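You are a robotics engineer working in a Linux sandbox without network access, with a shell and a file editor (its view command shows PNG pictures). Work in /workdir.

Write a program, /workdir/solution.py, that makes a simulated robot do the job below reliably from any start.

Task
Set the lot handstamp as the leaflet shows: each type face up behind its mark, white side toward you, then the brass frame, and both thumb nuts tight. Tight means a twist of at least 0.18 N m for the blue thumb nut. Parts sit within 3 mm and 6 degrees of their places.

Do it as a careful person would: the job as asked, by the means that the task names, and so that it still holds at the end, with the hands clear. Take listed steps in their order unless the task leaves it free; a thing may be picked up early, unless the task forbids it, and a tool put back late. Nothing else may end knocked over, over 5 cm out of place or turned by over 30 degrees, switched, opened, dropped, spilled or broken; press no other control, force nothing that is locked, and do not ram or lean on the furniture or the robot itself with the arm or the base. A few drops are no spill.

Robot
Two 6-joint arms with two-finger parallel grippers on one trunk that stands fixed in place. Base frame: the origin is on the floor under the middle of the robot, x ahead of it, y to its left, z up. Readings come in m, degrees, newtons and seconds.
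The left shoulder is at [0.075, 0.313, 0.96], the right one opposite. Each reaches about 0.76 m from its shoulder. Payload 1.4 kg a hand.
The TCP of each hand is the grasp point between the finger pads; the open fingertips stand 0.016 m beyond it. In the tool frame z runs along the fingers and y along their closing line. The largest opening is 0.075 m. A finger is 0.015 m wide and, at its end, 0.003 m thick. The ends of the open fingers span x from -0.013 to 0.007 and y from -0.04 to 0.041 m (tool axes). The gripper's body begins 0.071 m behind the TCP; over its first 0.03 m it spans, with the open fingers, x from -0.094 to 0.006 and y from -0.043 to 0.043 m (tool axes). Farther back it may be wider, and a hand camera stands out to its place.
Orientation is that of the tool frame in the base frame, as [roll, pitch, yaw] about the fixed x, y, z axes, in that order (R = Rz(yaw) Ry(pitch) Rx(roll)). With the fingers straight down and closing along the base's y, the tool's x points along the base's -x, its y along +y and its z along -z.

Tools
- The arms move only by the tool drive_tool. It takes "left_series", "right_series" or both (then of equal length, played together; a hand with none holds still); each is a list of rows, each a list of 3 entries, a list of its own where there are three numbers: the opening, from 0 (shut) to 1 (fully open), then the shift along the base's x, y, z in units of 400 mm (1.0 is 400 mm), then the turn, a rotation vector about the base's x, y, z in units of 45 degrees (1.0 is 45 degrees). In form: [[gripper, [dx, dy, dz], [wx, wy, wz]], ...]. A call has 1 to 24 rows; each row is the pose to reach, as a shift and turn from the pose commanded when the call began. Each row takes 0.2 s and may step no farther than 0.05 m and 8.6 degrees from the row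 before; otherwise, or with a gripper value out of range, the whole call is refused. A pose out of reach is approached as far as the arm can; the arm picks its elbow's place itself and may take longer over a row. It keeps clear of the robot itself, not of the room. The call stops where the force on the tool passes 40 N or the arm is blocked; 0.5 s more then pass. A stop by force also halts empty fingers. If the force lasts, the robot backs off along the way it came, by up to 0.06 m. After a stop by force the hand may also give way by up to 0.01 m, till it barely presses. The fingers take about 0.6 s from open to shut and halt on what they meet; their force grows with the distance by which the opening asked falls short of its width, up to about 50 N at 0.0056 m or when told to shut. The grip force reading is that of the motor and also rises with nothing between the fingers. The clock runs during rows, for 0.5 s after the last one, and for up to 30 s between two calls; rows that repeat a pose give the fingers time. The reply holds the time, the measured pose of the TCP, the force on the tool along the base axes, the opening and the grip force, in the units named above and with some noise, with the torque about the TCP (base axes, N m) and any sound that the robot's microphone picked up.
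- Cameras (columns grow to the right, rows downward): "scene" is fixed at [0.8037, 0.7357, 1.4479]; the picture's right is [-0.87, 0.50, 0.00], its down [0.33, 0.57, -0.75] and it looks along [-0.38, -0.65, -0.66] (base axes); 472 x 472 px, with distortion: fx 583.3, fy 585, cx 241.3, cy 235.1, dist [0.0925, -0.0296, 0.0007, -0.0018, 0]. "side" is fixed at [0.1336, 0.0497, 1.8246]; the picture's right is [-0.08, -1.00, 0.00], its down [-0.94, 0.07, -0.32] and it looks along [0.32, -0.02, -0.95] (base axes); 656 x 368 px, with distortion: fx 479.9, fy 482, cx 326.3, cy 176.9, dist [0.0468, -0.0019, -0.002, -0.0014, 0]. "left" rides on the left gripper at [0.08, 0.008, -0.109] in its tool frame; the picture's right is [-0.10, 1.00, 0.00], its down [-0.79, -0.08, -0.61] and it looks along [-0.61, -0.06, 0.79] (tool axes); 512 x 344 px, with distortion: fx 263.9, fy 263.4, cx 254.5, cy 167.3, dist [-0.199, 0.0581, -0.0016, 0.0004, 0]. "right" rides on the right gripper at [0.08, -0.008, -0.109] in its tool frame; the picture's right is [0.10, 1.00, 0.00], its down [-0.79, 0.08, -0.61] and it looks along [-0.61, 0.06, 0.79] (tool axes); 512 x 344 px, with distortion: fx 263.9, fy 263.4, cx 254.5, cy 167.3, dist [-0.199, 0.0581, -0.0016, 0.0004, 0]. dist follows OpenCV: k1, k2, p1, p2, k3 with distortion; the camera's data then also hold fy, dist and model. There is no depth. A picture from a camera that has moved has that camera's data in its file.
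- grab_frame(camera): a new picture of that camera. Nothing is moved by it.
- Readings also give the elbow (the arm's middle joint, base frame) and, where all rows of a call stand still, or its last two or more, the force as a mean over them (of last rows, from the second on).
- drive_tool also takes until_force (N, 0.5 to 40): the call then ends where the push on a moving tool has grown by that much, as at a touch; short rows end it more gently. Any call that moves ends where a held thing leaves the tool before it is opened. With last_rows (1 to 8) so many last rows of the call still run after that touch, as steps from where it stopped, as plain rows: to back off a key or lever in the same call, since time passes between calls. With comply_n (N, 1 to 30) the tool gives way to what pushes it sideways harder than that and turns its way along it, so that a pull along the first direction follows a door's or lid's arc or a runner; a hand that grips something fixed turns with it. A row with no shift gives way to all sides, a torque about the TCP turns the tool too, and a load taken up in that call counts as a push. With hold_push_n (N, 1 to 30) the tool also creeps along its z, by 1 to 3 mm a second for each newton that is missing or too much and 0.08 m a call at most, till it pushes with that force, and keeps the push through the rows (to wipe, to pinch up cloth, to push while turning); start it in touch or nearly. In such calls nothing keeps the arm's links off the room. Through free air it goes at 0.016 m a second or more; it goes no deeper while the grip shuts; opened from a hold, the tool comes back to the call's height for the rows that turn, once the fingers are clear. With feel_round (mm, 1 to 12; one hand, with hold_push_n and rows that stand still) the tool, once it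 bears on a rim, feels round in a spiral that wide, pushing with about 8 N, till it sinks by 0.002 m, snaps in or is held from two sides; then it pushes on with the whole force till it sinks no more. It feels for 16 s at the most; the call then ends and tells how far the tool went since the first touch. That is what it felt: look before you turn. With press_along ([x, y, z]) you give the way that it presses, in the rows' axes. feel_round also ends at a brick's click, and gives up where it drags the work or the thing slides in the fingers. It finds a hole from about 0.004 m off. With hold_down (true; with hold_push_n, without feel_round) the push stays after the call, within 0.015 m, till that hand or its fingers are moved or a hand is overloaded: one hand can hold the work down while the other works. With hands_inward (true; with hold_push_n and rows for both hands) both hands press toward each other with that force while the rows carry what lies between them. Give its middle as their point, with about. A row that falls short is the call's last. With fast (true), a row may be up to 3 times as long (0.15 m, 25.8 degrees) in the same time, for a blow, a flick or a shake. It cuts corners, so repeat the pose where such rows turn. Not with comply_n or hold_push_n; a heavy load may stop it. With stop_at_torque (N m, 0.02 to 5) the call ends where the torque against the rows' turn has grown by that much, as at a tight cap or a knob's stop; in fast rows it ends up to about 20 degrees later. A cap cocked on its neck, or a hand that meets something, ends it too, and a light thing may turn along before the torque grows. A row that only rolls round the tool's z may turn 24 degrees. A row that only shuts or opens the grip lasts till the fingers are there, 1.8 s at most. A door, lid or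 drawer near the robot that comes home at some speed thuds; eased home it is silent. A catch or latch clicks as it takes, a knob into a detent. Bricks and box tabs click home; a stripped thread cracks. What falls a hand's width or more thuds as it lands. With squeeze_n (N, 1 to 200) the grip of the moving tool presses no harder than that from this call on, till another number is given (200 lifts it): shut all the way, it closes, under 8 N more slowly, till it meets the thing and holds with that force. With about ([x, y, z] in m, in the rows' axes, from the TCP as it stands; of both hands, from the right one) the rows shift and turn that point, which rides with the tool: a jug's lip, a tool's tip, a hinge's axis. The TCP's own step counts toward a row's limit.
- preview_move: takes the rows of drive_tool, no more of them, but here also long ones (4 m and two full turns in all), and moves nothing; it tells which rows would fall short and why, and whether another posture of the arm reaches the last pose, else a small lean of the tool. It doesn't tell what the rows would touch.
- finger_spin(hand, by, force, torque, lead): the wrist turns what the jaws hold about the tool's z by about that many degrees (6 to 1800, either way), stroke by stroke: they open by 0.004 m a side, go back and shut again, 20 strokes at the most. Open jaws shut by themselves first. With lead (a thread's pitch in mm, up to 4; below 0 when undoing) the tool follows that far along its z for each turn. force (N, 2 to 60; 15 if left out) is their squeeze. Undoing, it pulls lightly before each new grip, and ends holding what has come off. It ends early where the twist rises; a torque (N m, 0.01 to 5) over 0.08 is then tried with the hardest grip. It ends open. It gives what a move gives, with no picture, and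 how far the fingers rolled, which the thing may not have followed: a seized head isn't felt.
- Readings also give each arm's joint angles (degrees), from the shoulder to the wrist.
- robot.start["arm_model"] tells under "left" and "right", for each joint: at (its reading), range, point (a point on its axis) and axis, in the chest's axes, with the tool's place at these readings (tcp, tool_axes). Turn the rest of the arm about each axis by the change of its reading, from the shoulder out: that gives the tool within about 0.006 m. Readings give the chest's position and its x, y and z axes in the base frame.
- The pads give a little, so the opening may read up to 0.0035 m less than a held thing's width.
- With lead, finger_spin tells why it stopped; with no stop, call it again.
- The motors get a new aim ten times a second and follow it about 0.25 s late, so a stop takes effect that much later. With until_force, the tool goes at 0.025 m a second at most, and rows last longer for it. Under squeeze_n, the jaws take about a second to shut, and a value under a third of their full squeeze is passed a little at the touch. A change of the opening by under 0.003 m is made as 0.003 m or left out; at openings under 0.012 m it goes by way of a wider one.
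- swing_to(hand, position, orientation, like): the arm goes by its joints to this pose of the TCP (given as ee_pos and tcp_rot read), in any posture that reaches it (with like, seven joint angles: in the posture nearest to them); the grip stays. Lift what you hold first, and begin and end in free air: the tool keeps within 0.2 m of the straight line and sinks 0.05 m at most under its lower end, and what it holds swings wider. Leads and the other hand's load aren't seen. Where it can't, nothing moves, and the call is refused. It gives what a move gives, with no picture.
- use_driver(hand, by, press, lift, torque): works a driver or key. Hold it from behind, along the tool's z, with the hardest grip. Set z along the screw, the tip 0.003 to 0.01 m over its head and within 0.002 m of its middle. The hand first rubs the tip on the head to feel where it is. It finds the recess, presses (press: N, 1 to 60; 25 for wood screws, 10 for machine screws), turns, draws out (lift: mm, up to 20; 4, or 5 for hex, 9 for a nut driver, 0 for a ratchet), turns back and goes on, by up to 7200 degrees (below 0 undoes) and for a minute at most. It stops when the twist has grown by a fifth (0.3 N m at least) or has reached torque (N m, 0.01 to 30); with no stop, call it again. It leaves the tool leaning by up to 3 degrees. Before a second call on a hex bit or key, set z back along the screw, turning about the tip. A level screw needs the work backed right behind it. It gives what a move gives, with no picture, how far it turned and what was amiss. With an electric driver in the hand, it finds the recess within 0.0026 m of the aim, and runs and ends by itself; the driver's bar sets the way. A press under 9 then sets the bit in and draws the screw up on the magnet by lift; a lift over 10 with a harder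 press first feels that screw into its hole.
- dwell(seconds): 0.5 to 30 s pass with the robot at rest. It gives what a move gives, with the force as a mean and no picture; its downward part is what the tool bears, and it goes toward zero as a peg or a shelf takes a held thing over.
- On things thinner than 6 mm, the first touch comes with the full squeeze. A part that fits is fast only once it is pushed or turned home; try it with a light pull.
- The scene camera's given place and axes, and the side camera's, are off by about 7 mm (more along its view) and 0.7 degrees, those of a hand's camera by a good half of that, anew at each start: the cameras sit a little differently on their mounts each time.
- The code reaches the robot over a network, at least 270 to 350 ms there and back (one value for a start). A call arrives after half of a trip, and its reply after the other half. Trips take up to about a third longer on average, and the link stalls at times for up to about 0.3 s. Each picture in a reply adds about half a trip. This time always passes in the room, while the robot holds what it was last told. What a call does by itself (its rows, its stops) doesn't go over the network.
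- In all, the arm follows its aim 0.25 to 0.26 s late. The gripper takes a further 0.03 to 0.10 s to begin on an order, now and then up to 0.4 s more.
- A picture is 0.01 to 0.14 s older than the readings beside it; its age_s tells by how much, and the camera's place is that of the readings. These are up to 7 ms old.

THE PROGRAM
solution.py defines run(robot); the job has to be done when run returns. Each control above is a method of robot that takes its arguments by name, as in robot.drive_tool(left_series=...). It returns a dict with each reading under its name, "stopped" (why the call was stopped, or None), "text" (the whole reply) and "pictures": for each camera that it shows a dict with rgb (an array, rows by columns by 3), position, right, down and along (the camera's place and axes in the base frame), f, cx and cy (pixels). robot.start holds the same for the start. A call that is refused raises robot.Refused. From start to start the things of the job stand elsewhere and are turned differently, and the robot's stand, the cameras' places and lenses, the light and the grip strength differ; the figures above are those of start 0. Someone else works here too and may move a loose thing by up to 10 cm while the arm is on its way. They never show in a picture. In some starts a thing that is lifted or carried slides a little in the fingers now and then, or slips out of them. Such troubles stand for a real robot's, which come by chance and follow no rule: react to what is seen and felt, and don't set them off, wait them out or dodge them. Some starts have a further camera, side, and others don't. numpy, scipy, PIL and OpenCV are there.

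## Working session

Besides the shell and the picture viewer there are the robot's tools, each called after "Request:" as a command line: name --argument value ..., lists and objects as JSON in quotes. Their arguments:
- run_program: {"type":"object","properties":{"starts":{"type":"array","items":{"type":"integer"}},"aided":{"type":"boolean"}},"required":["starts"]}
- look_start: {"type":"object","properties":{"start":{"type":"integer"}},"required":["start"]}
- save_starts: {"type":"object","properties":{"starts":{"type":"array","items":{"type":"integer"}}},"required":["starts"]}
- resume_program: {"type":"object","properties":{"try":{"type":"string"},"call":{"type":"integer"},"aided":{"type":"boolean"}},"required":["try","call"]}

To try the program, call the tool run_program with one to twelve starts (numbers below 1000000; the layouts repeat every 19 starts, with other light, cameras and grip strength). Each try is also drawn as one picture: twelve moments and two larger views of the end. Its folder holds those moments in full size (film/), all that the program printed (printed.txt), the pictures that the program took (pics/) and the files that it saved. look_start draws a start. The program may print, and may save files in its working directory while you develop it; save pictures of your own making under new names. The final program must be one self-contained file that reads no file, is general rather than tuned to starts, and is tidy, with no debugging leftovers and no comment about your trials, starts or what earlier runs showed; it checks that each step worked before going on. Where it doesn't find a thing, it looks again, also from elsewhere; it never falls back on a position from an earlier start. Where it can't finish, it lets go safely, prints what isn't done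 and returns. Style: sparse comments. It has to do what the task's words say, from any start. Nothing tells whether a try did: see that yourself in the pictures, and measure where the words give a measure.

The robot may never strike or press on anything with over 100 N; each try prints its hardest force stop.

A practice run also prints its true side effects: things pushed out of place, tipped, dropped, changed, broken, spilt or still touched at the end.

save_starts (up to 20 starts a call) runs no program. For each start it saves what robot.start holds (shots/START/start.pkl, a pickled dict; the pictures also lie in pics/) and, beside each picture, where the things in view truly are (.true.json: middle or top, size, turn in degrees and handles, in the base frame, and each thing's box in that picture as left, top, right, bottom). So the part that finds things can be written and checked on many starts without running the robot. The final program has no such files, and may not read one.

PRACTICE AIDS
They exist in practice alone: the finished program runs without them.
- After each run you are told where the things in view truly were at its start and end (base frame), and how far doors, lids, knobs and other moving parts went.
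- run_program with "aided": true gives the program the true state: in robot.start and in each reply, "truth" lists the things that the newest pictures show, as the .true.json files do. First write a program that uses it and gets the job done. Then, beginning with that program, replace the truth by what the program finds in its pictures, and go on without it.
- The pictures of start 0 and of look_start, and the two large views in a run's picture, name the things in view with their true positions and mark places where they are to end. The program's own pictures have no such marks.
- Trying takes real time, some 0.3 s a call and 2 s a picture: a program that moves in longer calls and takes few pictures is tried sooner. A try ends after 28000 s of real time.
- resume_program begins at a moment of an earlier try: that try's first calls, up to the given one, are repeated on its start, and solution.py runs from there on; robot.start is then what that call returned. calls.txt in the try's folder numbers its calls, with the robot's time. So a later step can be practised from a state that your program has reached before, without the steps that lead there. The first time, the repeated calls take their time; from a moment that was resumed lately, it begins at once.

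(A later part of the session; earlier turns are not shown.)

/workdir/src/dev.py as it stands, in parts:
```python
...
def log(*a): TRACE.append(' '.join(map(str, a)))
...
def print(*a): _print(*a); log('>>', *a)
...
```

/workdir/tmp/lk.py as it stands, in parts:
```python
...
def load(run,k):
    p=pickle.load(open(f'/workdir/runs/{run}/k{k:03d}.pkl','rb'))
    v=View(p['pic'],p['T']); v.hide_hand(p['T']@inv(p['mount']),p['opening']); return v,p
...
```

```bash
cd /workdir; cat src/dev.py; cat mk.sh
```

```text
# ---- development harness
import pickle, time, sys, traceback, io
np.set_printoptions(precision=1, suppress=True, linewidth=170)
NAMES = {'letter l': 'L', 'letter o': 'O', 'letter t': 'T', 'letter e': 'E', 'letter f': 'F', 'figure one': '1', 'figure two': '2', 'figure three': '3', 'figure four': '4', 'figure five': '5', 'figure seven': '7', 'figure nine': '9'}
def s6(g): return '[%.1f %.1f %.1f | %.1f %.1f %.1f]' % (*g[:3], *(g[3:] / DEG))
def sp(T): return s6(gap(T, pose()))
TRACE = []
def log(*a): TRACE.append(' '.join(map(str, a)))
_print = print
def print(*a): _print(*a); log('>>', *a)
class Proxy:
    def __init__(s, r): s.r = r; s.n = 0; s.start = r.start; s.Refused = r.Refused; s.log = []; s.last = r.start
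    def __getattr__(s, k):
        f = getattr(s.r, k)
        def g(**kw):
            s.n += 1; out = f(**kw); s.last = out
            s.log.append((k, kw, {a: b for a, b in out.items() if a != 'pictures'}))
            if out.get('stopped'): log('   STOP', out['stopped'])
            for l in out.get('text', '').split('\n'):
                if 'sound' in l or 'thud' in l or 'click' in l or 'crack' in l: log('   SOUND', l)
            return out
        return g
def resume(robot, f):
    class U(pickle.Unpickler):
        def find_class(s, m, n): return globals()[n] if n in globals() and isinstance(globals()[n], type) else super().find_class(m, n)
    j, Dev.n = U(open('/workdir/runs/' + f, 'rb')).load(); j.robot = robot
    for a in j.arms: a.robot = robot
    return j
def fz(a): return 'F%s M%s o%.1f f%.0f' % (a.reply[a.side + '_contact_force'], a.reply[a.side + '_wrist_torque'], a.opening, a.reply[a.side + '_finger_force'])
def gs(g):
    R = g.tool[:3, :3]; return 'y%d t%d c%.1f' % (round(np.degrees(np.arctan2(-R[0, 1], R[1, 1]))), round(np.degrees(np.arccos(-R[2, 2]))), g.cost)
def short(x):
    if isinstance(x, Arm): return x.side
    if isinstance(x, Body): return x.name + sp(x.T)
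    if isinstance(x, Grip): return gs(x)
    if isinstance(x, np.ndarray): return sp(x) if x.shape == (4, 4) else str(x)
    if isinstance(x, (list, tuple)): return '(' + ' '.join(map(short, x)) + ')' if len(x) < 9 else '...'
    if isinstance(x, float): return '%.1f' % x
    return str(x)
class Dev(Job):
    n = 0
    def look(self, arm):
        before = arm.tool; self.edges = None; g0 = arm.grip
        pre = dict(marks=self.block.print_edges, bodies=[(b.name, b.T.copy(), b.doubt.copy(), b.holder is not None, b.seated) for b in self.bodies], tool=before, doubt=arm.camera_doubt(), mount=arm.mount, opening=arm.opening, side=arm.side, tint=arm.tint, grip=arm.grip)
        ok = super().look(arm); v = self.view; Dev.n += 1
        im = cv2.resize((255 * (v.rgb[:, :, ::-1] / 255) ** .7).astype(np.uint8), None, fx=2, fy=2, interpolation=cv2.INTER_CUBIC)
        if self.edges is not None and len(self.edges):
            e = self.edges; o, w, p, r = e.measure(v, np.array([b.T for b in e.bodies]), 2)
            for u, good in zip(v.project(p), abs(o) < 1): cv2.circle(im, tuple((((u + .5) * 2 - .5) * 16).astype(int)), 8, (0, 255, 0) if good else (255, 0, 255), -1, cv2.LINE_AA, 4)
        cv2.imwrite('k%03d.jpg' % Dev.n, im[::-1, ::-1], [cv2.IMWRITE_JPEG_QUALITY, 85])
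        pre.update(pic=dict(rgb=v.rgb, f=v.focal[0], fy=v.focal[1], cx=v.centre[0], cy=v.centre[1], dist=v.dist), T=v.T, after=[b.T.copy() for b in self.bodies], truth=self.robot.last.get('truth'))
        pickle.dump(pre, open('k%03d.pkl' % Dev.n, 'wb'))
        slid = gap(pose(-10 * Z) @ arm.grip @ inv(pose(-10 * Z) @ g0), pose()) if arm.held else None
        log('    k%03d %s t%.0f %.2f%s' % (Dev.n, arm.side[0], arm.reply['clock'], self.share, '' if ok else ' FAILED'), s6(gap(arm.tool, before)), ' '.join('%s:%d/%d' % (b.name.split()[-1], 100 * f[1], f[0]) for b, f in self.found.items() if b.kind != 'fixed' and norm(b.T[:3, 3] - arm.tool[:3, 3]) < 90 or b is self.block),
            ('held ' + sp(arm.held.T) + (' SLID ' + s6(slid) if norm(slid[:3]) > 1.5 or norm(slid[3:]) > 3 * DEG else '')) if arm.held else '')
        return ok
    def take_stock(self, arm, *a):
        before = list(self.bodies); super().take_stock(arm, *a)
        gone = [b for b in before if b not in self.bodies and (b.name != UNREAD or not b.standing_type)]; new = [b for b in self.bodies if b not in before]
        if gone or new: log('   stock', *['-' + short(b) for b in gone], *['+' + short(b) + '!' * int(b.sure) for b in new])
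    def work(self, arm, *a):
        super().work(arm, *a); log('     work', sp(inv(self.block.T) @ arm.held.T), fz(arm))
    def ck(self, name):
        r = self.robot; self.robot = None; v = self.view; self.view = self.edges = None
        for a in self.arms: a.robot = None; a.reply = {k: x for k, x in a.reply.items() if k != 'pictures'}
        pickle.dump((self, Dev.n), open(name + '.ck', 'wb')); self.robot = r; self.view = v
        for a in self.arms: a.robot = r
        log('checkpoint', name, 'call', r.n)
    def persist(self, step, *a, **k):
        self.ck('c%d' % self.robot.n); t = time.process_time()
        try: return super().persist(step, *a, **k)
        finally: log('done', step.__name__, 'clock %.0f cpu %.0f' % (max(a.reply['clock'] for a in self.arms), time.process_time() - t)); open('trace.txt', 'w').write('\n'.join(TRACE))
def traced(cls, name, show=False):
    f = getattr(cls, name)
    @functools.wraps(f)
    def g(self, *a, **k):
        if not show: log(' ', name, *map(short, a))
        out = f(self, *a, **k)
        if show: log(' ', name, *map(short, a), '->', short(out))
        return out
    setattr(Dev, name, g)
for _n in ('pick', 'put', 'view_from', 'clear_hand', 'take_back'): traced(Job, _n)
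for _n in ('offset', 'strokes_for'): traced(Job, _n, True)
_tremble, _send = Arm.tremble, Arm.send
def tremble(self, tools, forces=(0, 0, 0), *a, **k):
    out = _tremble(self, tools, forces, *a, **k)
    if self.held and len(tools) > 2: log('     tremble', 'push' if np.any(forces) else '', sp(self.held.T), fz(self))
    return out
def send(self, aims, openings, may_stop=False, **k):
    out = _send(self, aims, openings, may_stop, **k)
    if may_stop: log('     send', len(aims), sp(self.tool @ inv(pose(axes=DOWN))), fz(self))
    return out
Arm.tremble, Arm.send = tremble, send
def run(robot):
    p = Proxy(robot)
    try: main(p)
    except Exception: print(traceback.format_exc())
    open('trace.txt', 'w').write('\n'.join(TRACE))
    pickle.dump(p.log, open('log.pkl', 'wb'))
def finish(job, stage):
    for stage in (stage, job.leave):
        try: stage()
        except (Trouble, job.robot.Refused) as trouble: print('Stopped:', trouble)
    print('Not done: ' + ', '.join(job.undone()) if job.undone() else 'The handstamp is set.')
def main(robot):
    job = Dev(robot); finish(job, job.do)
import types as _t
_m = sys.modules['devmod'] = _t.ModuleType('devmod')
for _k, _v in list(globals().items()):
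    if isinstance(_v, type) and _v.__module__ == __name__: _v.__module__ = 'devmod'; setattr(_m, _k, _v)
#!/bin/bash
cd /workdir; cat src/[a-h]_*.py > core.py; cat core.py src/dev.py "$@" > solution.py; python -m py_compile solution.py
```

```bash
cd /workdir; cut -c1-230 runs/033_start111/trace.txt | head -150
```

```text
checkpoint c0 call 0
  view_from [-14.  209.   34.7] 150 (left)
    k001 l t8 0.77 [-0.2 4.9 -4.4 | -3.3 -3.4 2.9] block:86/274 
  view_from [-14.  239.   34.7] 70 (left)
    k002 l t11 0.84 [-0.4 -3.4 0.5 | -0.1 0.2 -0.2] block:90/244 
    k003 l t11 0.88 [0.1 0.1 0.1 | 0.0 -0.0 0.0] block:89/242 
   stock +type E[-45.2 260.8 -0.0 | -0.8 0.6 -0.7]! +type 9[-45.0 305.3 -0.2 | -0.3 -0.2 0.7]! +type 2[-44.7 216.9 -0.2 | 0.0 -0.5 -0.1]! +type 5[17.3 305.5 -0.2 | -0.1 0.1 1.5]! +type 3[17.2 261.2 0.1 | -0.1 0.1 0.5]! +type L[-44
  view_from [ -45.  -209.    34.7] 150 (right)
    k004 r t26 0.81 [-2.8 -7.9 -9.3 | -0.7 3.6 4.3] block:90/274 
  view_from [ -45.  -239.    34.7] 70 (right)
    k005 r t29 0.82 [-0.3 1.0 -0.1 | -0.0 0.0 0.3] block:87/267 
    k006 r t29 0.80 [-0.1 -0.2 -0.0 | -0.0 0.0 -0.0] block:87/264 
   stock +type O[-44.8 -305.5 -0.0 | 0.1 0.0 -0.5]! +type 1[-45.0 -217.3 -0.2 | -0.8 0.2 0.8]! +type F[-44.7 -172.9 -0.5 | -0.4 -0.1 0.6]! +type T[-44.7 -261.3 0.0 | -0.3 -0.2 0.0]! +thumb nut[17.1 -273.2 -0.1 | 0.1 -0.2 -153.4]! 
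  view_from [ 0.  0. 25.] 60
    k007 l t42 0.81 [-1.2 2.5 -2.6 | 0.3 0.1 -0.0] block:97/337 
    k008 l t42 0.91 [0.0 0.0 0.0 | 0.0 -0.0 -0.0] block:98/338 
done survey clock 42 cpu 8
checkpoint c22 call 22
done choose_side clock 42 cpu 7
checkpoint c22 call 22
  pick left type L[-43.7 157.9 -0.0 | 0.9 -0.7 -161.0] y90 t10 c0.2
    k009 l t54 0.70 [0.0 -2.1 0.6 | -0.0 -0.0 0.1] block:74/128 L:86/52 
   stock -type 2[-45.0 217.5 0.3 | 0.0 -0.7 0.2]
    k010 l t58 0.85 [-1.2 2.2 0.2 | -0.0 0.3 0.3] block:68/33 L:80/70 4:92/82 
     send 2 [-44.7 155.2 36.7 | 7.6 8.6 -73.0] F[0.7, 0.6, -0.3] M[0.01, -0.02, 0.0] o15.5 f16
    k011 l t66 0.87 [-0.5 -0.0 0.4 | -0.1 0.2 -0.1] block:100/14 L:67/49 4:78/103 held [-45.1 156.2 1.4 | 1.7 0.6 -163.5]
    k012 l t68 0.83 [0.7 -0.7 0.5 | 0.1 -0.2 -0.0] block:79/74 L:74/51 held [-44.7 155.5 44.2 | 2.0 0.6 -163.6]
    k013 l t76 0.72 [-0.8 2.5 -3.0 | 0.1 0.5 0.4] block:78/140 L:76/39 held [-4.0 -41.2 57.2 | 0.4 4.8 0.5]
    k014 l t78 0.59 [-0.8 0.8 -0.3 | 0.0 0.3 0.1] block:50/134 L:77/33 held [-2.6 -45.0 34.2 | 0.4 4.4 0.4]
     work [-0.5 -50.5 25.5 | 0.2 4.4 -0.2] F[2.3, 0.4, 4.9] M[0.05, 0.1, 0.01] o15.5 f16
    k015 l t85 0.66 [-1.5 -1.6 -1.3 | 0.0 0.2 -0.1] block:47/111 L:80/32 held [-4.4 -47.6 30.7 | 0.1 4.2 -0.2]
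     work [7.0 -53.0 25.6 | -0.5 2.8 -0.1] F[0.3, -0.2, 2.0] M[0.03, -0.02, 0.0] o15.5 f16
    k016 l t90 0.60 [-0.2 -0.6 -0.7 | 0.0 0.1 0.1] block:50/116 L:78/33 held [-3.6 -46.5 31.0 | 0.1 4.2 0.1]
     work [7.3 -53.2 25.9 | -0.5 2.5 -0.3] F[2.6, -1.1, 0.8] M[0.02, 0.02, 0.01] o15.5 f16
    k017 l t97 0.58 [-0.5 -0.6 0.0 | 0.0 0.0 -0.1] block:52/119 L:84/27 held [-2.2 -47.2 33.4 | -0.1 3.9 -0.2]
     work [9.6 -53.9 25.2 | -0.8 2.4 -0.4] F[2.6, -1.1, 2.6] M[0.03, -0.04, 0.02] o15.5 f16
    k018 l t104 0.64 [-0.5 -0.1 0.3 | -0.0 0.1 -0.0] block:50/117 L:79/34 held [-2.0 -47.3 35.7 | -0.1 3.9 0.1]
     work [11.3 -55.1 25.1 | -1.3 1.6 0.0] F[-0.1, -0.2, 2.1] M[0.01, -0.01, 0.03] o15.5 f16
>> Trouble: the type L would not go into the slot
  clear_hand
     send 3 [11.9 -52.9 60.7 | -9.0 10.1 90.2] F[-1.1, 0.2, 0.9] M[0.01, 0.0, 0.02] o15.5 f16
    k019 l t113 0.70 [-0.6 1.1 -1.3 | 0.0 0.2 -0.1] block:73/211 L:90/40 held [11.1 -53.6 62.3 | -1.0 1.9 0.1]
  put left [-56.0 0.0 0.0 | 0.0 0.0 0.0]
    k020 l t116 0.25 FAILED [0.0 0.0 0.0 | 0.0 -0.0 -0.0]  held [-61.4 2.3 31.9 | 0.1 0.8 0.2]
    k021 l t124 0.82 [2.0 -1.3 2.5 | 0.1 -0.6 -0.3] block:86/347 
  pick left type L[-52.1 -1.3 -0.0 | -0.1 0.3 0.3] y90 t10 c0.2
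    k022 l t127 0.86 [0.7 -0.6 1.2 | -0.1 -0.2 0.0] block:89/354 L:100/42 
    k023 l t131 0.87 [-0.7 -0.1 0.4 | 0.0 -0.1 -0.1] block:90/382 L:94/56 
     send 2 [-51.7 1.0 37.0 | -7.8 8.4 89.7] F[0.2, 0.4, 0.2] M[0.01, -0.01, 0.0] o15.5 f17
    k024 l t137 0.84 [-0.5 0.2 0.5 | 0.1 -0.0 0.0] block:87/444 L:84/42 held [-52.3 -1.2 0.3 | -0.2 0.4 -0.1]
    k025 l t139 0.86 [0.6 -0.1 -0.0 | 0.0 -0.1 0.0] block:91/402 L:90/44 held [-50.7 -1.3 45.5 | -0.2 0.1 -0.0]
    k026 l t141 0.23 FAILED [0.0 0.0 0.0 | -0.0 -0.0 0.0]  held [-4.8 -42.5 59.6 | 0.3 4.8 0.4]
    k027 l t145 0.59 [-1.0 2.5 -2.2 | 0.0 0.5 0.4] block:53/143 L:100/23 held [-2.4 -42.8 29.4 | 0.0 4.6 0.5]
     work [10.5 -55.6 27.5 | -0.7 2.0 -0.4] F[-1.4, 0.4, 2.0] M[0.04, -0.08, -0.02] o15.5 f16
    k028 l t152 0.64 [-1.3 -1.2 -0.6 | -0.1 0.2 -0.1] block:54/118 L:100/23 held [-4.0 -46.7 31.6 | -0.1 4.4 -0.1]
     work [10.9 -54.3 29.6 | -0.8 1.9 -0.1] F[-3.9, 1.2, 0.3] M[0.0, -0.03, -0.02] o15.5 f16
    k029 l t159 0.66 [-2.8 0.7 -3.9 | 0.1 0.7 -0.2] block:62/201 L:83/27 held [3.0 -47.9 39.5 | -0.3 3.1 -0.2]
     work [16.8 -56.8 34.4 | -1.4 0.4 0.1] F[-0.5, 1.0, 3.1] M[0.02, -0.04, -0.01] o15.5 f17
    k030 l t167 0.62 [0.6 -0.7 0.7 | -0.1 -0.2 -0.1] block:57/181 L:90/26 held [1.6 -46.2 35.2 | -0.2 3.2 0.0]
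     work [17.9 -56.5 35.0 | -1.7 0.1 0.1] F[-0.3, -0.1, 3.2] M[0.04, -0.09, 0.0] o15.5 f16
    k031 l t174 0.62 [0.4 -0.4 0.9 | -0.2 -0.1 0.0] block:59/151 L:94/30 held [0.4 -46.4 40.4 | 0.0 3.4 0.0]
     work [19.0 -58.0 31.8 | -1.9 -0.0 -0.1] F[0.9, 0.5, 2.5] M[0.04, -0.03, 0.01] o15.5 f16
>> Trouble: the type L would not go into the slot
  clear_hand
     send 3 [9.3 -49.9 63.0 | -7.1 10.8 89.8] F[-4.2, 1.0, 0.4] M[-0.01, 0.01, 0.01] o15.5 f17
    k032 l t183 0.22 FAILED [0.0 0.0 0.0 | -0.0 0.0 -0.0]  held [3.4 -50.6 57.5 | -0.3 4.0 0.2]
  put left [-56.0 0.0 0.0 | 0.0 0.0 0.0]
   STOP stopped in row 5 (left hand): the arm was blocked; the commanded pose is now the measured one
>> Trouble: stopped in row 5 (left hand): the arm was blocked; the commanded pose is now the measured one
  clear_hand
     send 3 [-52.8 -0.2 85.0 | -11.4 6.3 89.0] F[-2.4, 0.6, -0.1] M[-0.02, -0.01, -0.01] o15.5 f17
    k033 l t190 0.86 [3.2 -0.9 2.9 | 0.1 -0.7 -0.1] block:90/362 L:94/30 held [-51.3 -2.5 81.7 | -0.1 -2.2 -0.3]
  put left [-56.0 0.0 0.0 | 0.0 0.0 0.0]
    k034 l t192 0.87 [-0.3 -0.6 0.8 | 0.1 -0.1 -0.1] block:89/449 L:95/34 held [-57.1 0.8 31.6 | 0.6 0.7 0.1]
    k035 l t199 0.86 [0.3 0.6 -0.3 | 0.1 -0.1 0.1] block:93/387 L:93/45 
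  pick left type L[-55.0 1.0 0.0 | -0.1 0.3 -0.4] y90 t10 c0.2
    k036 l t202 0.87 [0.6 0.3 0.3 | -0.0 -0.1 0.0] block:90/372 L:100/46 
    k037 l t206 0.89 [0.0 1.2 -0.2 | 0.1 -0.0 0.0] block:88/397 L:100/67 
     send 2 [-53.4 2.0 37.1 | -7.9 8.1 89.7] F[0.4, -1.4, 0.0] M[-0.01, 0.02, -0.02] o15.5 f16
    k038 l t213 0.92 [-0.5 0.4 0.3 | 0.0 0.2 0.1] block:91/455 L:81/46 held [-53.9 0.5 0.4 | -0.2 0.2 0.1]
    k039 l t215 0.85 [0.0 -0.6 -0.1 | 0.1 -0.0 -0.1] block:89/411 L:79/45 held [-52.5 0.2 46.0 | -0.1 0.1 0.1]
    k040 l t218 0.16 FAILED [0.0 0.0 0.0 | 0.0 -0.0 0.0]  held [-2.2 -44.1 61.8 | -0.0 4.7 -0.1]
    k041 l t222 0.52 [-1.4 2.6 -1.2 | -0.1 0.5 0.1] block:41/207 L:74/37 held [-6.4 -41.5 26.2 | 0.2 5.8 0.2]
     work [8.0 -51.0 18.2 | 0.0 3.8 0.0] F[1.0, -0.7, 0.0] M[-0.02, 0.05, 0.05] o15.5 f16
     work [36.5 -61.4 54.0 | -3.2 -7.3 0.5] F[-1.0, 2.7, 7.9] M[0.08, 0.05, -0.04] o15.5 f17
    k042 l t229 0.09 FAILED [0.0 0.0 0.0 | 0.0 -0.0 -0.0]  held [36.6 -61.3 54.0 | -3.2 -7.3 0.6]
    k043 l t233 0.59 [-2.3 1.4 -0.4 | -0.1 0.6 0.1] block:49/144 L:74/35 held [-4.4 -41.8 31.2 | 0.4 5.3 0.0]
     work [1.9 -47.8 14.0 | 0.4 5.3 0.1] F[1.1, -0.8, -0.9] M[0.02, 0.02, -0.02] o15.5 f16
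     work [39.4 -58.8 58.5 | -3.3 -8.6 1.1] F[-0.4, 1.0, 4.1] M[0.02, -0.03, 0.02] o15.5 f17
    k044 l t240 0.14 FAILED [0.0 0.0 0.0 | -0.0 -0.0 -0.0]  held [39.6 -58.7 58.4 | -3.3 -8.6 1.1]
    k045 l t244 0.70 [4.5 -0.3 2.3 | -0.4 -0.9 -0.1] block:69/211 L:86/42 held [5.3 -43.5 43.0 | -0.5 2.7 0.1]
     work [0.7 -48.6 13.0 | 0.5 5.8 0.3] F[1.0, -0.6, -0.3] M[0.02, 0.01, -0.02] o15.5 f16
     work [35.8 -60.5 53.2 | -3.2 -6.8 1.0] F[-1.3, 2.8, 6.3] M[0.02, -0.01, 0.01] o15.5 f16
    k046 l t251 0.11 FAILED [0.0 0.0 0.0 | -0.0 -0.0 -0.0]  held [35.9 -60.4 53.1 | -3.2 -6.8 1.1]
    k047 l t255 0.60 [-7.0 3.2 -7.3 | 0.5 1.9 0.2] block:53/139 L:88/26 held [-3.0 -44.1 37.6 | -0.0 4.9 0.3]
     work [18.8 -57.2 46.8 | -1.4 0.8 -0.0] F[0.6, 0.7, 0.0] M[-0.01, -0.02, 0.0] o15.5 f16
    k048 l t262 0.82 [2.1 -3.0 3.4 | -0.4 -0.8 -0.3] block:83/163 L:92/36 held [2.1 -50.0 46.8 | -0.5 3.1 -0.1]
     work [-4.9 -50.8 11.1 | 0.9 6.6 0.4] F[1.1, -0.6, -0.3] M[0.04, 0.03, 0.01] o15.5 f16
     work [7.3 -55.1 27.6 | -0.2 3.8 0.3] F[-0.4, 1.3, 1.4] M[-0.03, -0.08, 0.03] o15.5 f16
    k049 l t267 0.53 [-2.2 1.4 0.5 | 0.1 0.5 0.1] block:53/230 L:92/43 held [5.1 -53.6 28.0 | -0.1 4.3 0.6]
>> Trouble: the type L would not go into the slot
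  clear_hand
     send 3 [5.4 -51.9 64.5 | -4.6 11.6 90.7] F[-2.7, 0.3, 0.4] M[-0.03, -0.02, 0.0] o15.5 f16
    k050 l t271 0.49 [2.3 -0.2 1.5 | -0.3 -0.5 -0.1] block:56/231 L:90/45 held [5.4 -53.9 28.8 | -0.3 4.1 0.5]
  put left [-56.0 0.0 0.0 | 0.0 0.0 0.0]
    k051 l t275 0.03 FAILED [0.0 0.0 0.0 | -0.0 -0.0 -0.0]  held [-72.8 9.7 21.0 | -1.1 -0.7 0.0]
    k052 l t285 0.72 [3.8 -0.8 2.8 | 0.1 -1.1 -0.1] block:87/449 L:14/30 
    k053 l t285 0.86 [-0.0 -0.1 -0.1 | 0.0 -0.1 0.0] block:86/446 L:74/68 
   stock -type L[-92.1 13.2 0.0 | 0.0 0.0 0.3] +type L[-87.9 12.9 -12.0 | -0.2 0.6 1.6]!
  pick left type L[-87.9 12.9 -12.0 | -0.2 0.6 1.6] y90 t10 c0.2
    k054 l t288 0.88 [0.2 -2.1 1.3 | -0.1 -0.3 -0.4] block:91/430 L:52/23 
   stock -type L[-87.9 14.0 -12.0 | 0.1 0.2 0.9]
>> Trouble: the type L is not where it was
  clear_hand
  view_from [-87.8  13.9  15. ] 90
    k055 l t294 0.80 [1.6 0.1 0.6 | -0.0 -0.2 0.1] block:81/227 
    k056 l t294 0.81 [0.2 -0.2 0.2 | -0.0 -0.0 -0.0] block:84/225 
   stock +type L[-108.7 15.2 -12.0 | -0.0 -0.5 3.1]! +type L[-44.9 212.8 0.1 | 0.2 -0.4 -136.0]
  pick left type L[-108.7 15.2 -12.0 | -0.0 -0.5 3.1] y90 t10 c0.2
    k057 l t303 0.88 [-0.4 -1.6 0.8 | 0.3 -0.2 -0.3] block:94/391 L:95/74 
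    k058 l t307 0.83 [0.8 1.2 0.2 | 0.0 -0.0 0.2] block:91/443 L:0/59 
    k059 l t307 0.90 [0.1 -0.1 -0.1 | 0.0 -0.0 0.0] block:92/438 L:100/59 
   stock -type L[-110.0 15.3 -12.3 | -0.1 -0.2 2.5] +type L[-96.4 9.2 -12.3 | -0.4 -0.1 1.6]!
>> Trouble: the type L is not where it was
  clear_hand
  pick left type L[-96.4 9.2 -12.3 | -0.4 -0.1 1.6] y90 t10 c0.2
    k060 l t312 0.92 [0.7 0.2 0.1 | -0.1 -0.0 0.2] block:93/495 L:91/58 
    k061 l t318 0.90 [-0.1 0.6 -0.3 | 0.1 0.1 0.0] block:90/475 L:100/64 
     send 2 [-93.5 11.6 24.7 | -8.5 7.9 91.8] F[1.9, 0.0, 0.9] M[-0.02, -0.02, 0.03] o15.5 f16
    k062 l t325 0.90 [-0.5 0.1 -0.4 | 0.0 -0.0 -0.1] block:88/457 L:86/32 held [-93.8 9.5 -13.0 | -0.4 -0.2 2.0]
    k063 l t327 0.94 [0.5 -0.8 0.1 | -0.1 -0.1 -0.0] block:95/508 L:86/47 held [-97.0 10.5 31.5 | -0.4 -0.3 2.0]
    k064 l t330 0.13 FAILED [0.0 0.0 0.0 | 0.0 -0.0 -0.0]  held [-8.5 -40.6 75.5 | 0.5 4.9 0.2]
    k065 l t334 0.54 [-6.4 2.9 -8.2 | 0.4 1.9 0.3] block:49/130 L:73/42 held [-4.6 -44.1 36.8 | -0.1 4.3 0.5]
     work [12.8 -55.2 41.3 | -0.6 1.8 0.0] F[-1.2, -0.4, 0.5] M[0.01, 0.02, 0.0] o15.5 f16
    k066 l t340 0.67 [1.9 -2.0 2.7 | -0.4 -0.6 -0.2] block:68/150 L:78/48 held [0.0 -45.6 41.8 | 0.0 3.7 -0.1]
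     work [-1.5 -46.0 14.5 | 0.8 5.8 -0.1] F[0.3, -0.1, 0.0] M[0.02, 0.03, 0.03] o15.5 f17
     work [29.0 -58.7 57.5 | -3.2 -5.4 1.0] F[-2.1, 4.0, 10.8] M[0.05, 0.11, 0.01] o15.5 f16
    k067 l t347 0.09 FAILED [0.0 0.0 0.0 | -0.0 -0.0 -0.0]  held [29.2 -58.7 57.4 | -3.2 -5.3 1.1]
    k068 l t351 0.61 [-0.3 1.2 -0.8 | 0.1 0.2 0.2] block:55/147 L:82/37 held [-2.9 -40.7 37.4 | 0.3 4.1 0.3]
     work [1.9 -48.8 21.3 | 0.6 4.9 0.1] F[1.7, -0.9, 0.2] M[0.05, 0.0, 0.01] o15.5 f16
     work [29.5 -59.5 63.2 | -3.1 -6.1 0.9] F[-2.3, 3.8, 9.1] M[0.05, 0.04, -0.04] o15.5 f16
    k069 l t358 0.13 FAILED [0.0 0.0 0.0 | -0.0 -0.0 -0.0]  held [29.8 -59.5 63.1 | -3.1 -6.1 1.1]
    k070 l t362 0.55 [2.1 -0.5 1.4 | -0.1 -0.4 0.1] block:42/128 L:75/38 held [-6.2 -45.4 35.5 | -2.0 4.9 0.3]
     work [5.0 -53.2 26.6 | -0.6 3.5 0.7] F[1.3, -0.3, 0.2] M[-0.02, 0.02, 0.0] o15.5 f16
    k071 l t368 0.81 [-3.0 -1.1 1.8 | -0.3 0.5 -0.2] block:80/259 L:100/26 held [-36.2 -36.5 24.8 | 2.5 11.2 0.1]
     work [13.1 -60.4 57.9 | -1.5 -0.3 0.3] F[-1.5, 0.4, -0.9] M[0.01, -0.05, 0.0] o15.5 f16
>> Trouble: the type L would not go into the slot
  clear_hand
     send 3 [12.7 -57.6 102.7 | -8.0 6.6 90.1] F[-3.5, 0.8, 0.0] M[0.03, -0.03, 0.02] o15.5 f16
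    k072 l t377 0.59 [0.7 1.7 0.3 | -0.2 0.1 0.3] block:52/242 L:74/39 held [14.0 -57.3 65.4 | 0.7 -0.4 0.9]
```

```bash
cd /workdir; cat > tmp/q1.py <<'E'
import pickle,sys,numpy as np
np.set_printoptions(precision=1,suppress=True,linewidth=200)
L=pickle.load(open(sys.argv[1]+'/log.pkl','rb'))
a,b=int(sys.argv[2]),int(sys.argv[3])
for i,(k,kw,o) in enumerate(L[a:b],a):
    if k!='drive_tool': print(i,k); continue
    s=[x for x in kw if x.endswith('series')][0]; side=s.split('_')[0]
    r=kw[s][-1]
    extra=[l for l in o['text'].split('\n') if not any(l.startswith(p) for p in ('clock','left_','right_','chest'))]
    print(i,side,len(kw[s]),'last',np.array(r[1])*400,np.array(r[2])*45,'t%.1f'%o['clock'],np.array(o[side+'_ee_pos'])*1000,np.array(o[side+'_joint angles']),extra)
E
python tmp/q1.py runs/033_start111 22 75 | cut -c1-330
```

```text
22 left 13 last [-11.3 153.9  -3.6] [ 18.4  35.  -69. ] t53.9 [490.1 254.1 808.1] [ 15.1  56.2   0.   64.4  67.2 100.4 -59.2] ["left joints allow a turn about the tool's z of: [50.0, -180.0]"]
23 grab_frame
24 left 3 last [ -4.1   0.2 -27.7] [ 1.5  0.  -2.5] t57.5 [487.2 256.4 782.4] [ 15.4  57.5   0.   68.6  61.8 101.7 -60.6] ["left joints allow a turn about the tool's z of: [50.0, -180.0]"]
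25 grab_frame
26 left 3 last [  1.2  -3.  -20.6] [ 0.4 -0.1 -0.7] t61.1 [485.  253.9 760.3] [ 15.9  60.3   0.   68.8  59.6 101.9 -60.8] ["left joints allow a turn about the tool's z of: [50.0, -180.0]"]
27 left 2 last [ 9.7 -2.4 14.2] [-0.7 -2.4  0.5] t62.4 [488.9 253.  760.7] [ 16.   60.3   0.   68.5  59.  102.2 -60.7] ["left joints allow a turn about the tool's z of: [50.0, -180.0]"]
28 left 2 last [-8.1  2.1 -2.1] [-0.   1.8  0.3] t63.7 [488.2 253.1 762.1] [ 16.   60.    0.   68.7  59.2 102.2 -60.7] ["left joints allow a turn about the tool's z of: [50.0, -180.0]"]
29 left 2 last [0. 0. 0.] [0. 0. 0.] t66.1 [487.8 253.9 762.2] [ 15.9  59.9   0.   68.9  59.2 102.2 -60.7] ["left joints allow a turn about the tool's z of: [50.0, -180.0]"]
30 grab_frame
31 left 4 last [ 3.9 -1.2 46.7] [-0.2 -0.8  0. ] t68.4 [487.8 253.7 804.9] [ 15.9  56.2   0.   65.9  66.3 102.  -60.7] ["left joints allow a turn about the tool's z of: [50.0, -180.0]"]
32 grab_frame
33 left 24 last [  31.7 -197.8   -7.8] [  8.8  -8.8 162.3] t74.6 [524.1  56.9 811. ] [ 20.5  69.1   0.   37.   76.6  81.9 106.3] ["left joints allow a turn about the tool's z of: [10.0, -10.0]"]
34 left 1 last [ 0.9 -0.8  0.2] [-0.   0.1  1.1] t75.7 [525.3  55.9 811. ] [ 20.6  69.    0.   37.1  76.4  81.9 107.4] ["left joints allow a turn about the tool's z of: [10.0, -10.0]"]
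35 grab_frame
36 left 3 last [ -0.8  -2.9 -29.6] [-0.2 -0.4 -0.5] t77.8 [526.7  52.2 786.9] [ 20.9  70.1   0.   40.3  71.5  81.9 107.7] ["left joints allow a turn about the tool's z of: [20.0, -10.0]"]
37 grab_frame
38 left 14 last [ 9.  -6.2 -6.9] [-0.8 -1.7  0.1] t82.3 [528.4  47.5 777.8] [ 21.3  72.5   0.   37.7  71.6  81.7 107.6] ["left joints allow a turn about the tool's z of: [10.0, -10.0]"]
39 left 2 last [-2.8  8.7 18.8] [-0.   0.1 -0.1] t83.5 [525.4  52.3 778.3] [ 20.9  70.8   0.   41.1  70.3  81.5 107.3] ["left joints allow a turn about the tool's z of: [20.0, -10.0]"]
40 left 2 last [1.2 1.3 3. ] [ 0.4 -0.3  0.7] t84.7 [526.   52.2 784.3] [ 20.8  69.4   0.   42.6  69.6  81.6 107.4] ["left joints allow a turn about the tool's z of: [20.0, -10.0]"]
41 grab_frame
42 left 14 last [  4.8  -6.2 -17.3] [-0.3 -0.4 -0.4] t89.2 [536.1  47.1 777.9] [ 20.9  72.4   0.   38.2  69.5  81.5 107.7] ["left joints allow a turn about the tool's z of: [10.0, -10.0]"]
43 left 2 last [-6.7  9.  18.9] [ 0.4  0.8 -0.2] t90.5 [526.4  53.5 784.5] [ 20.6  69.3   0.   42.8  69.5  81.5 107.4] ["left joints allow a turn about the tool's z of: [20.0, -10.0]"]
44 grab_frame
45 left 16 last [  7.9  -8.  -18.6] [-0.4 -1.1  0.1] t95.4 [536.   46.8 778.4] [ 21.   71.9   0.   39.1  68.8  81.5 107.4] ["left joints allow a turn about the tool's z of: [10.0, -10.0]"]
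46 left 2 last [-7.1  7.2 20.5] [ 0.2  0.9 -0. ] t96.7 [527.8  52.8 786.3] [ 20.7  69.3   0.   42.2  69.6  81.5 107.1] ["left joints allow a turn about the tool's z of: [20.0, -10.0]"]
47 grab_frame
48 left 17 last [  7.7  -6.2 -21.9] [-0.2 -0.9 -0. ] t101.9 [538.4  46.3 777.7] [ 20.9  72.6   0.   37.9  69.2  81.3 107.3] ["left joints allow a turn about the tool's z of: [10.0, -10.0]"]
49 left 2 last [-6.8  6.9 21.6] [0.5 0.9 0.5] t103.3 [528.7  52.  789.1] [ 20.7  68.9   0.   42.6  69.4  81.6 107.4] ["left joints allow a turn about the tool's z of: [20.0, -10.0]"]
50 left 2 last [-0.4 -1.2 -9.1] [-0.2  0.6 -0.2] t104.5 [528.1  52.4 788.3] [ 20.7  69.3   0.   41.8  70.1  81.5 107.5] ["left joints allow a turn about the tool's z of: [20.0, -10.0]"]
51 grab_frame
52 left 19 last [  6.8  -6.  -14.7] [-0.4 -1.3 -0.4] t110.1 [539.7  45.3 777.3] [ 20.9  71.5   0.   40.2  67.   81.2 107.8] ["left joints allow a turn about the tool's z of: [10.0, -10.0]"]
53 left 3 last [0. 0. 0.] [-0. -0. -0.] t111.5 [539.7  45.6 777.1] [ 20.9  71.5   0.   40.2  67.   81.2 107.8] ["left joints allow a turn about the tool's z of: [10.0, -10.0]"]
54 left 4 last [ 8.2 -3.  58.6] [-0.9 -2.5  0.1] t113.1 [540.5  45.3 815.8] [ 20.9  70.8   0.   32.8  75.2  81.3 107.7] ["left joints allow a turn about the tool's z of: [10.0, -10.0]"]
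55 grab_frame
56 left 5 last [-68.9  54.2 -32.9] [ 1.3 -1.5 -0.2] t115.6 [467.9 101.1 786.8] [ 18.   46.7   0.   85.7  46.4  82.6 104.7] ["left joints allow a turn about the tool's z of: [230.0, -10.0]"]
57 grab_frame
58 left 3 last [ -3.9  -1.6 -40.3] [ 0.3  1.1 -0.4] t118.8 [473.5  97.9 762.6] [ 18.2  49.9   0.   86.   41.8  82.9 104.4] ["left joints allow a turn about the tool's z of: [230.0, -10.0]"]
59 left 5 last [ 0.6  0.6 -5.7] [-0.6  0.3  0.8] t120.7 [474.2  99.  757.9] [ 18.   50.4   0.   86.4  40.6  82.8 104.6] ["left joints allow a turn about the tool's z of: [230.0, -10.0]"]
60 left 2 last [0. 0. 0.] [-0. -0. -0.] t122.2 [474.1  98.8 757.5] [ 18.   50.4   0.   86.4  40.6  82.8 104.8] ["left joints allow a turn about the tool's z of: [230.0, -10.0]"]
61 left 4 last [ 9.3 -2.7 65.5] [-0.7 -2.3  0. ] t123.8 [477.4  98.  807.6] [ 18.   45.1   0.   83.5  48.4  82.7 104.7] ["left joints allow a turn about the tool's z of: [230.0, -10.0]"]
62 grab_frame
63 left 4 last [ -3.7   3.3 -17.5] [1.6 3.8 0.2] t126.9 [477.8  98.4 802.4] [ 17.9  47.7   0.   79.9  51.8  82.7 104.7] ["left joints allow a turn about the tool's z of: [230.0, -10.0]"]
64 grab_frame
65 left 3 last [ -4.4   2.2 -29.3] [ 0.1  0.4 -0.7] t129.5 [475.2  99.8 777.1] [ 17.8  50.    0.   82.   47.7  82.7 104.3] ["left joints allow a turn about the tool's z of: [230.0, -10.0]"]
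66 left 2 last [ 3.2 -1.   3.6] [ 0.1 -0.2 -0.1] t130.7 [474.9 100.1 775.6] [ 17.8  50.4   0.   81.5  48.3  82.7 104.3] ["left joints allow a turn about the tool's z of: [230.0, -10.0]"]
67 grab_frame
68 left 3 last [ -3.    0.1 -25.3] [-0.5  0.5  0.1] t133.3 [476.7  98.9 756. ] [ 17.8  52.9   0.   82.   44.9  82.6 104.3] ["left joints allow a turn about the tool's z of: [230.0, -10.0]"]
69 left 2 last [-1.4  1.6 -0.4] [0.4 0.3 0. ] t134.6 [475.4 100.1 753.8] [ 17.7  53.    0.   82.1  44.9  82.6 104.2] ["left joints allow a turn about the tool's z of: [230.0, -10.0]"]
70 left 2 last [0. 0. 0.] [ 0.  0. -0.] t136.8 [475.4 100.4 753.7] [ 17.7  53.    0.   82.2  44.9  82.6 104.2] ["left joints allow a turn about the tool's z of: [230.0, -10.0]"]
71 grab_frame
72 left 4 last [ 9.5 -2.9 61.7] [-0.7 -2.1  0. ] t139.0 [476.6 100.3 799.4] [ 17.7  48.    0.   80.1  51.7  82.6 104.2] ["left joints allow a turn about the tool's z of: [230.0, -10.0]"]
73 grab_frame
74 left 5 last [ 44.7 -46.1   2.5] [0.3 5.2 0.4] t141.4 [524.9  58.4 812.5] [ 20.3  71.    0.   33.   79.8  81.7 107.2] ["left joints allow a turn about the tool's z of: [10.0, -10.0]"]
```

```bash
cd /workdir; python tmp/mm.py tmp/m.png 2 0.7 0 runs/033_start111/k013.jpg runs/033_start111/k014.jpg runs/033_start111/k026.jpg runs/033_start111/k042.jpg; cat tmp/mm.py
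```

```text
import sys,cv2,numpy as np
# mm.py out cols scale rot files...
out,cols,sc,rot=sys.argv[1],int(sys.argv[2]),float(sys.argv[3]),int(sys.argv[4])
ims=[]
for f in sys.argv[5:]:
    im=cv2.imread(f)
    if rot: im=im[::-1,::-1]
    im=cv2.resize(im,None,fx=sc,fy=sc,interpolation=cv2.INTER_CUBIC)
    cv2.putText(im,f.split('/')[-1],(5,18),0,0.55,(0,255,255),1)
    ims.append(im)
H=max(i.shape[0] for i in ims);W=max(i.shape[1] for i in ims)
rows=(len(ims)+cols-1)//cols
M=np.zeros((H*rows,W*cols,3),np.uint8)
for j,im in enumerate(ims): M[(j//cols)*H:(j//cols)*H+im.shape[0],(j%cols)*W:(j%cols)*W+im.shape[1]]=im
cv2.imwrite(out,M)
```

View /workdir/tmp/m.png

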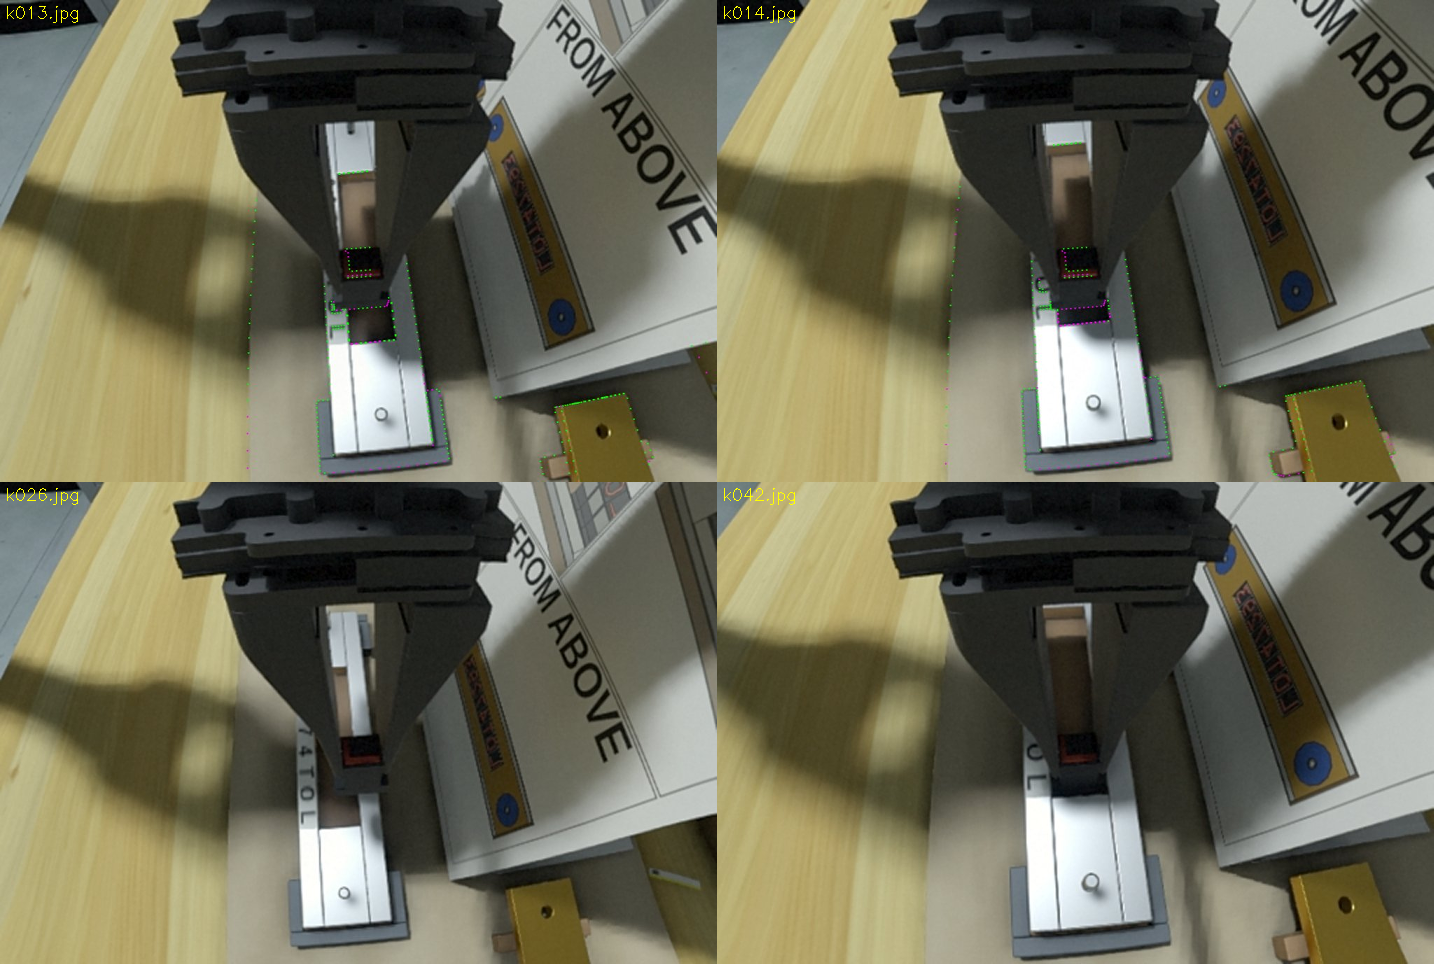

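```bash
cd /workdir; python tmp/q1.py runs/033_start111 128 150 | cut -c1-200
```

```text
128 left 8 last [-7.5 -2.6 -9.2] [-0.  -3.5  0.2] t228.7 [560.5  38.7 805.4] [ 21.3  65.8   0.   45.6  59.5  83.  108.3] ["left joints allow a turn about the tool's z of: [20.0, 0.0]", 'stops so far: 
129 grab_frame
130 left 4 last [-0.5 11.9 19.1] [-0.2  5.1 -0.4] t232.0 [528.2  57.5 786.3] [ 20.3  76.6   0.   27.6  80.2  82.  106.4] ["left joints allow a turn about the tool's z of: [0.0, -10.0]", 'stops so far:
131 left 2 last [ 3.6 -6.6 14.7] [-0.9 -2.2  0.4] t233.2 [528.8  55.3 785.8] [ 20.5  74.9   0.   31.1  77.7  82.  106.8] ["left joints allow a turn about the tool's z of: [10.0, -10.0]", 'stops so far
132 grab_frame
133 left 16 last [ 11.5  -6.8 -14. ] [-0.4 -1.7 -0.1] t237.2 [534.3  50.  768.5] [ 20.8  83.4   0.   17.8  82.5  81.9 107.3] ["left hand out of reach, approached as far as the arm can: row 11 (row 11:
134 left 9 last [-8.6 -2.  -9.3] [ 0.4 -3.7  0.3] t239.9 [564.8  40.2 810.4] [ 21.1  64.1   0.   48.2  57.   83.3 108.6] ["left joints allow a turn about the tool's z of: [30.0, 0.0]", 'stops so far: 
135 grab_frame
136 left 4 last [ 0.1 11.4 19.4] [-0.2  5.1 -0.5] t242.9 [538.1  55.3 803.4] [ 20.1  73.9   0.   29.2  78.1  81.9 106.2] ["left joints allow a turn about the tool's z of: [0.0, -10.0]", 'stops so far:
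137 left 2 last [ 0.6 -6.3  5.6] [-0.6 -1.2  0.5] t244.2 [532.3  54.9 795.2] [ 20.3  71.8   0.   35.2  74.8  81.6 107. ] ["left joints allow a turn about the tool's z of: [10.0, -10.0]", 'stops so far
138 grab_frame
139 left 19 last [  2.3  -3.2 -26.7] [ 0.5  0.8 -0.1] t248.3 [530.6  49.5 766.1] [ 21.   84.1   0.   17.   83.6  81.7 107.8] ['left hand out of reach, approached as far as the arm can: row 13 (row 13:
140 left 10 last [-8.1 -3.3 -8.3] [ 0.2 -4.   0.3] t251.2 [558.8  39.3 803.3] [ 21.2  65.7   0.   46.5  59.2  82.7 108.9] ["left joints allow a turn about the tool's z of: [30.0, 0.0]", 'stops so far:
141 grab_frame
142 left 4 last [ 1.1 11.3 20.2] [-0.1  5.1 -0.4] t254.2 [527.2  56.1 788.8] [ 20.4  76.4   0.   27.4  80.8  81.6 106.9] ["left joints allow a turn about the tool's z of: [0.0, -10.0]", 'stops so far:
143 left 2 last [ 3.5 -5.3 14.6] [-0.6 -2.4  0.3] t255.4 [533.6  51.  797.6] [ 20.7  73.5   0.   31.4  77.   81.7 107.3] ["left joints allow a turn about the tool's z of: [10.0, -10.0]", 'stops so far
144 grab_frame
145 left 19 last [ 16.8  -6.  -12.9] [-0.3 -2.6 -0.3] t259.4 [551.   39.8 804.3] [ 21.2  80.6   0.   15.7  81.8  81.7 107.7] ["left hand out of reach, approached as far as the arm can: row 11 (row 11:
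146 left 3 last [-8.2  7.9 18.6] [0.3 0.5 0. ] t260.9 [536.2  48.3 803.6] [ 20.9  73.1   0.   30.7  77.   81.8 107.4] ["left joints allow a turn about the tool's z of: [0.0, -10.0]", 'stops so far: 1'
147 left 2 last [-0.1  0.1 -3.5] [-0.1 -0.2  0. ] t262.1 [534.   49.4 801.5] [ 20.9  72.7   0.   32.1  76.6  81.8 107.4] ["left joints allow a turn about the tool's z of: [10.0, -10.0]", 'stops so far
148 grab_frame
149 left 21 last [  3.   -2.7 -30.9] [0.3 0.8 0.4] t265.9 [529.7  46.8 767.5] [ 21.3  83.7   0.   17.5  83.4  81.9 108.4] ["left hand out of reach, approached as far as the arm can: row 12 (row 12: th
```

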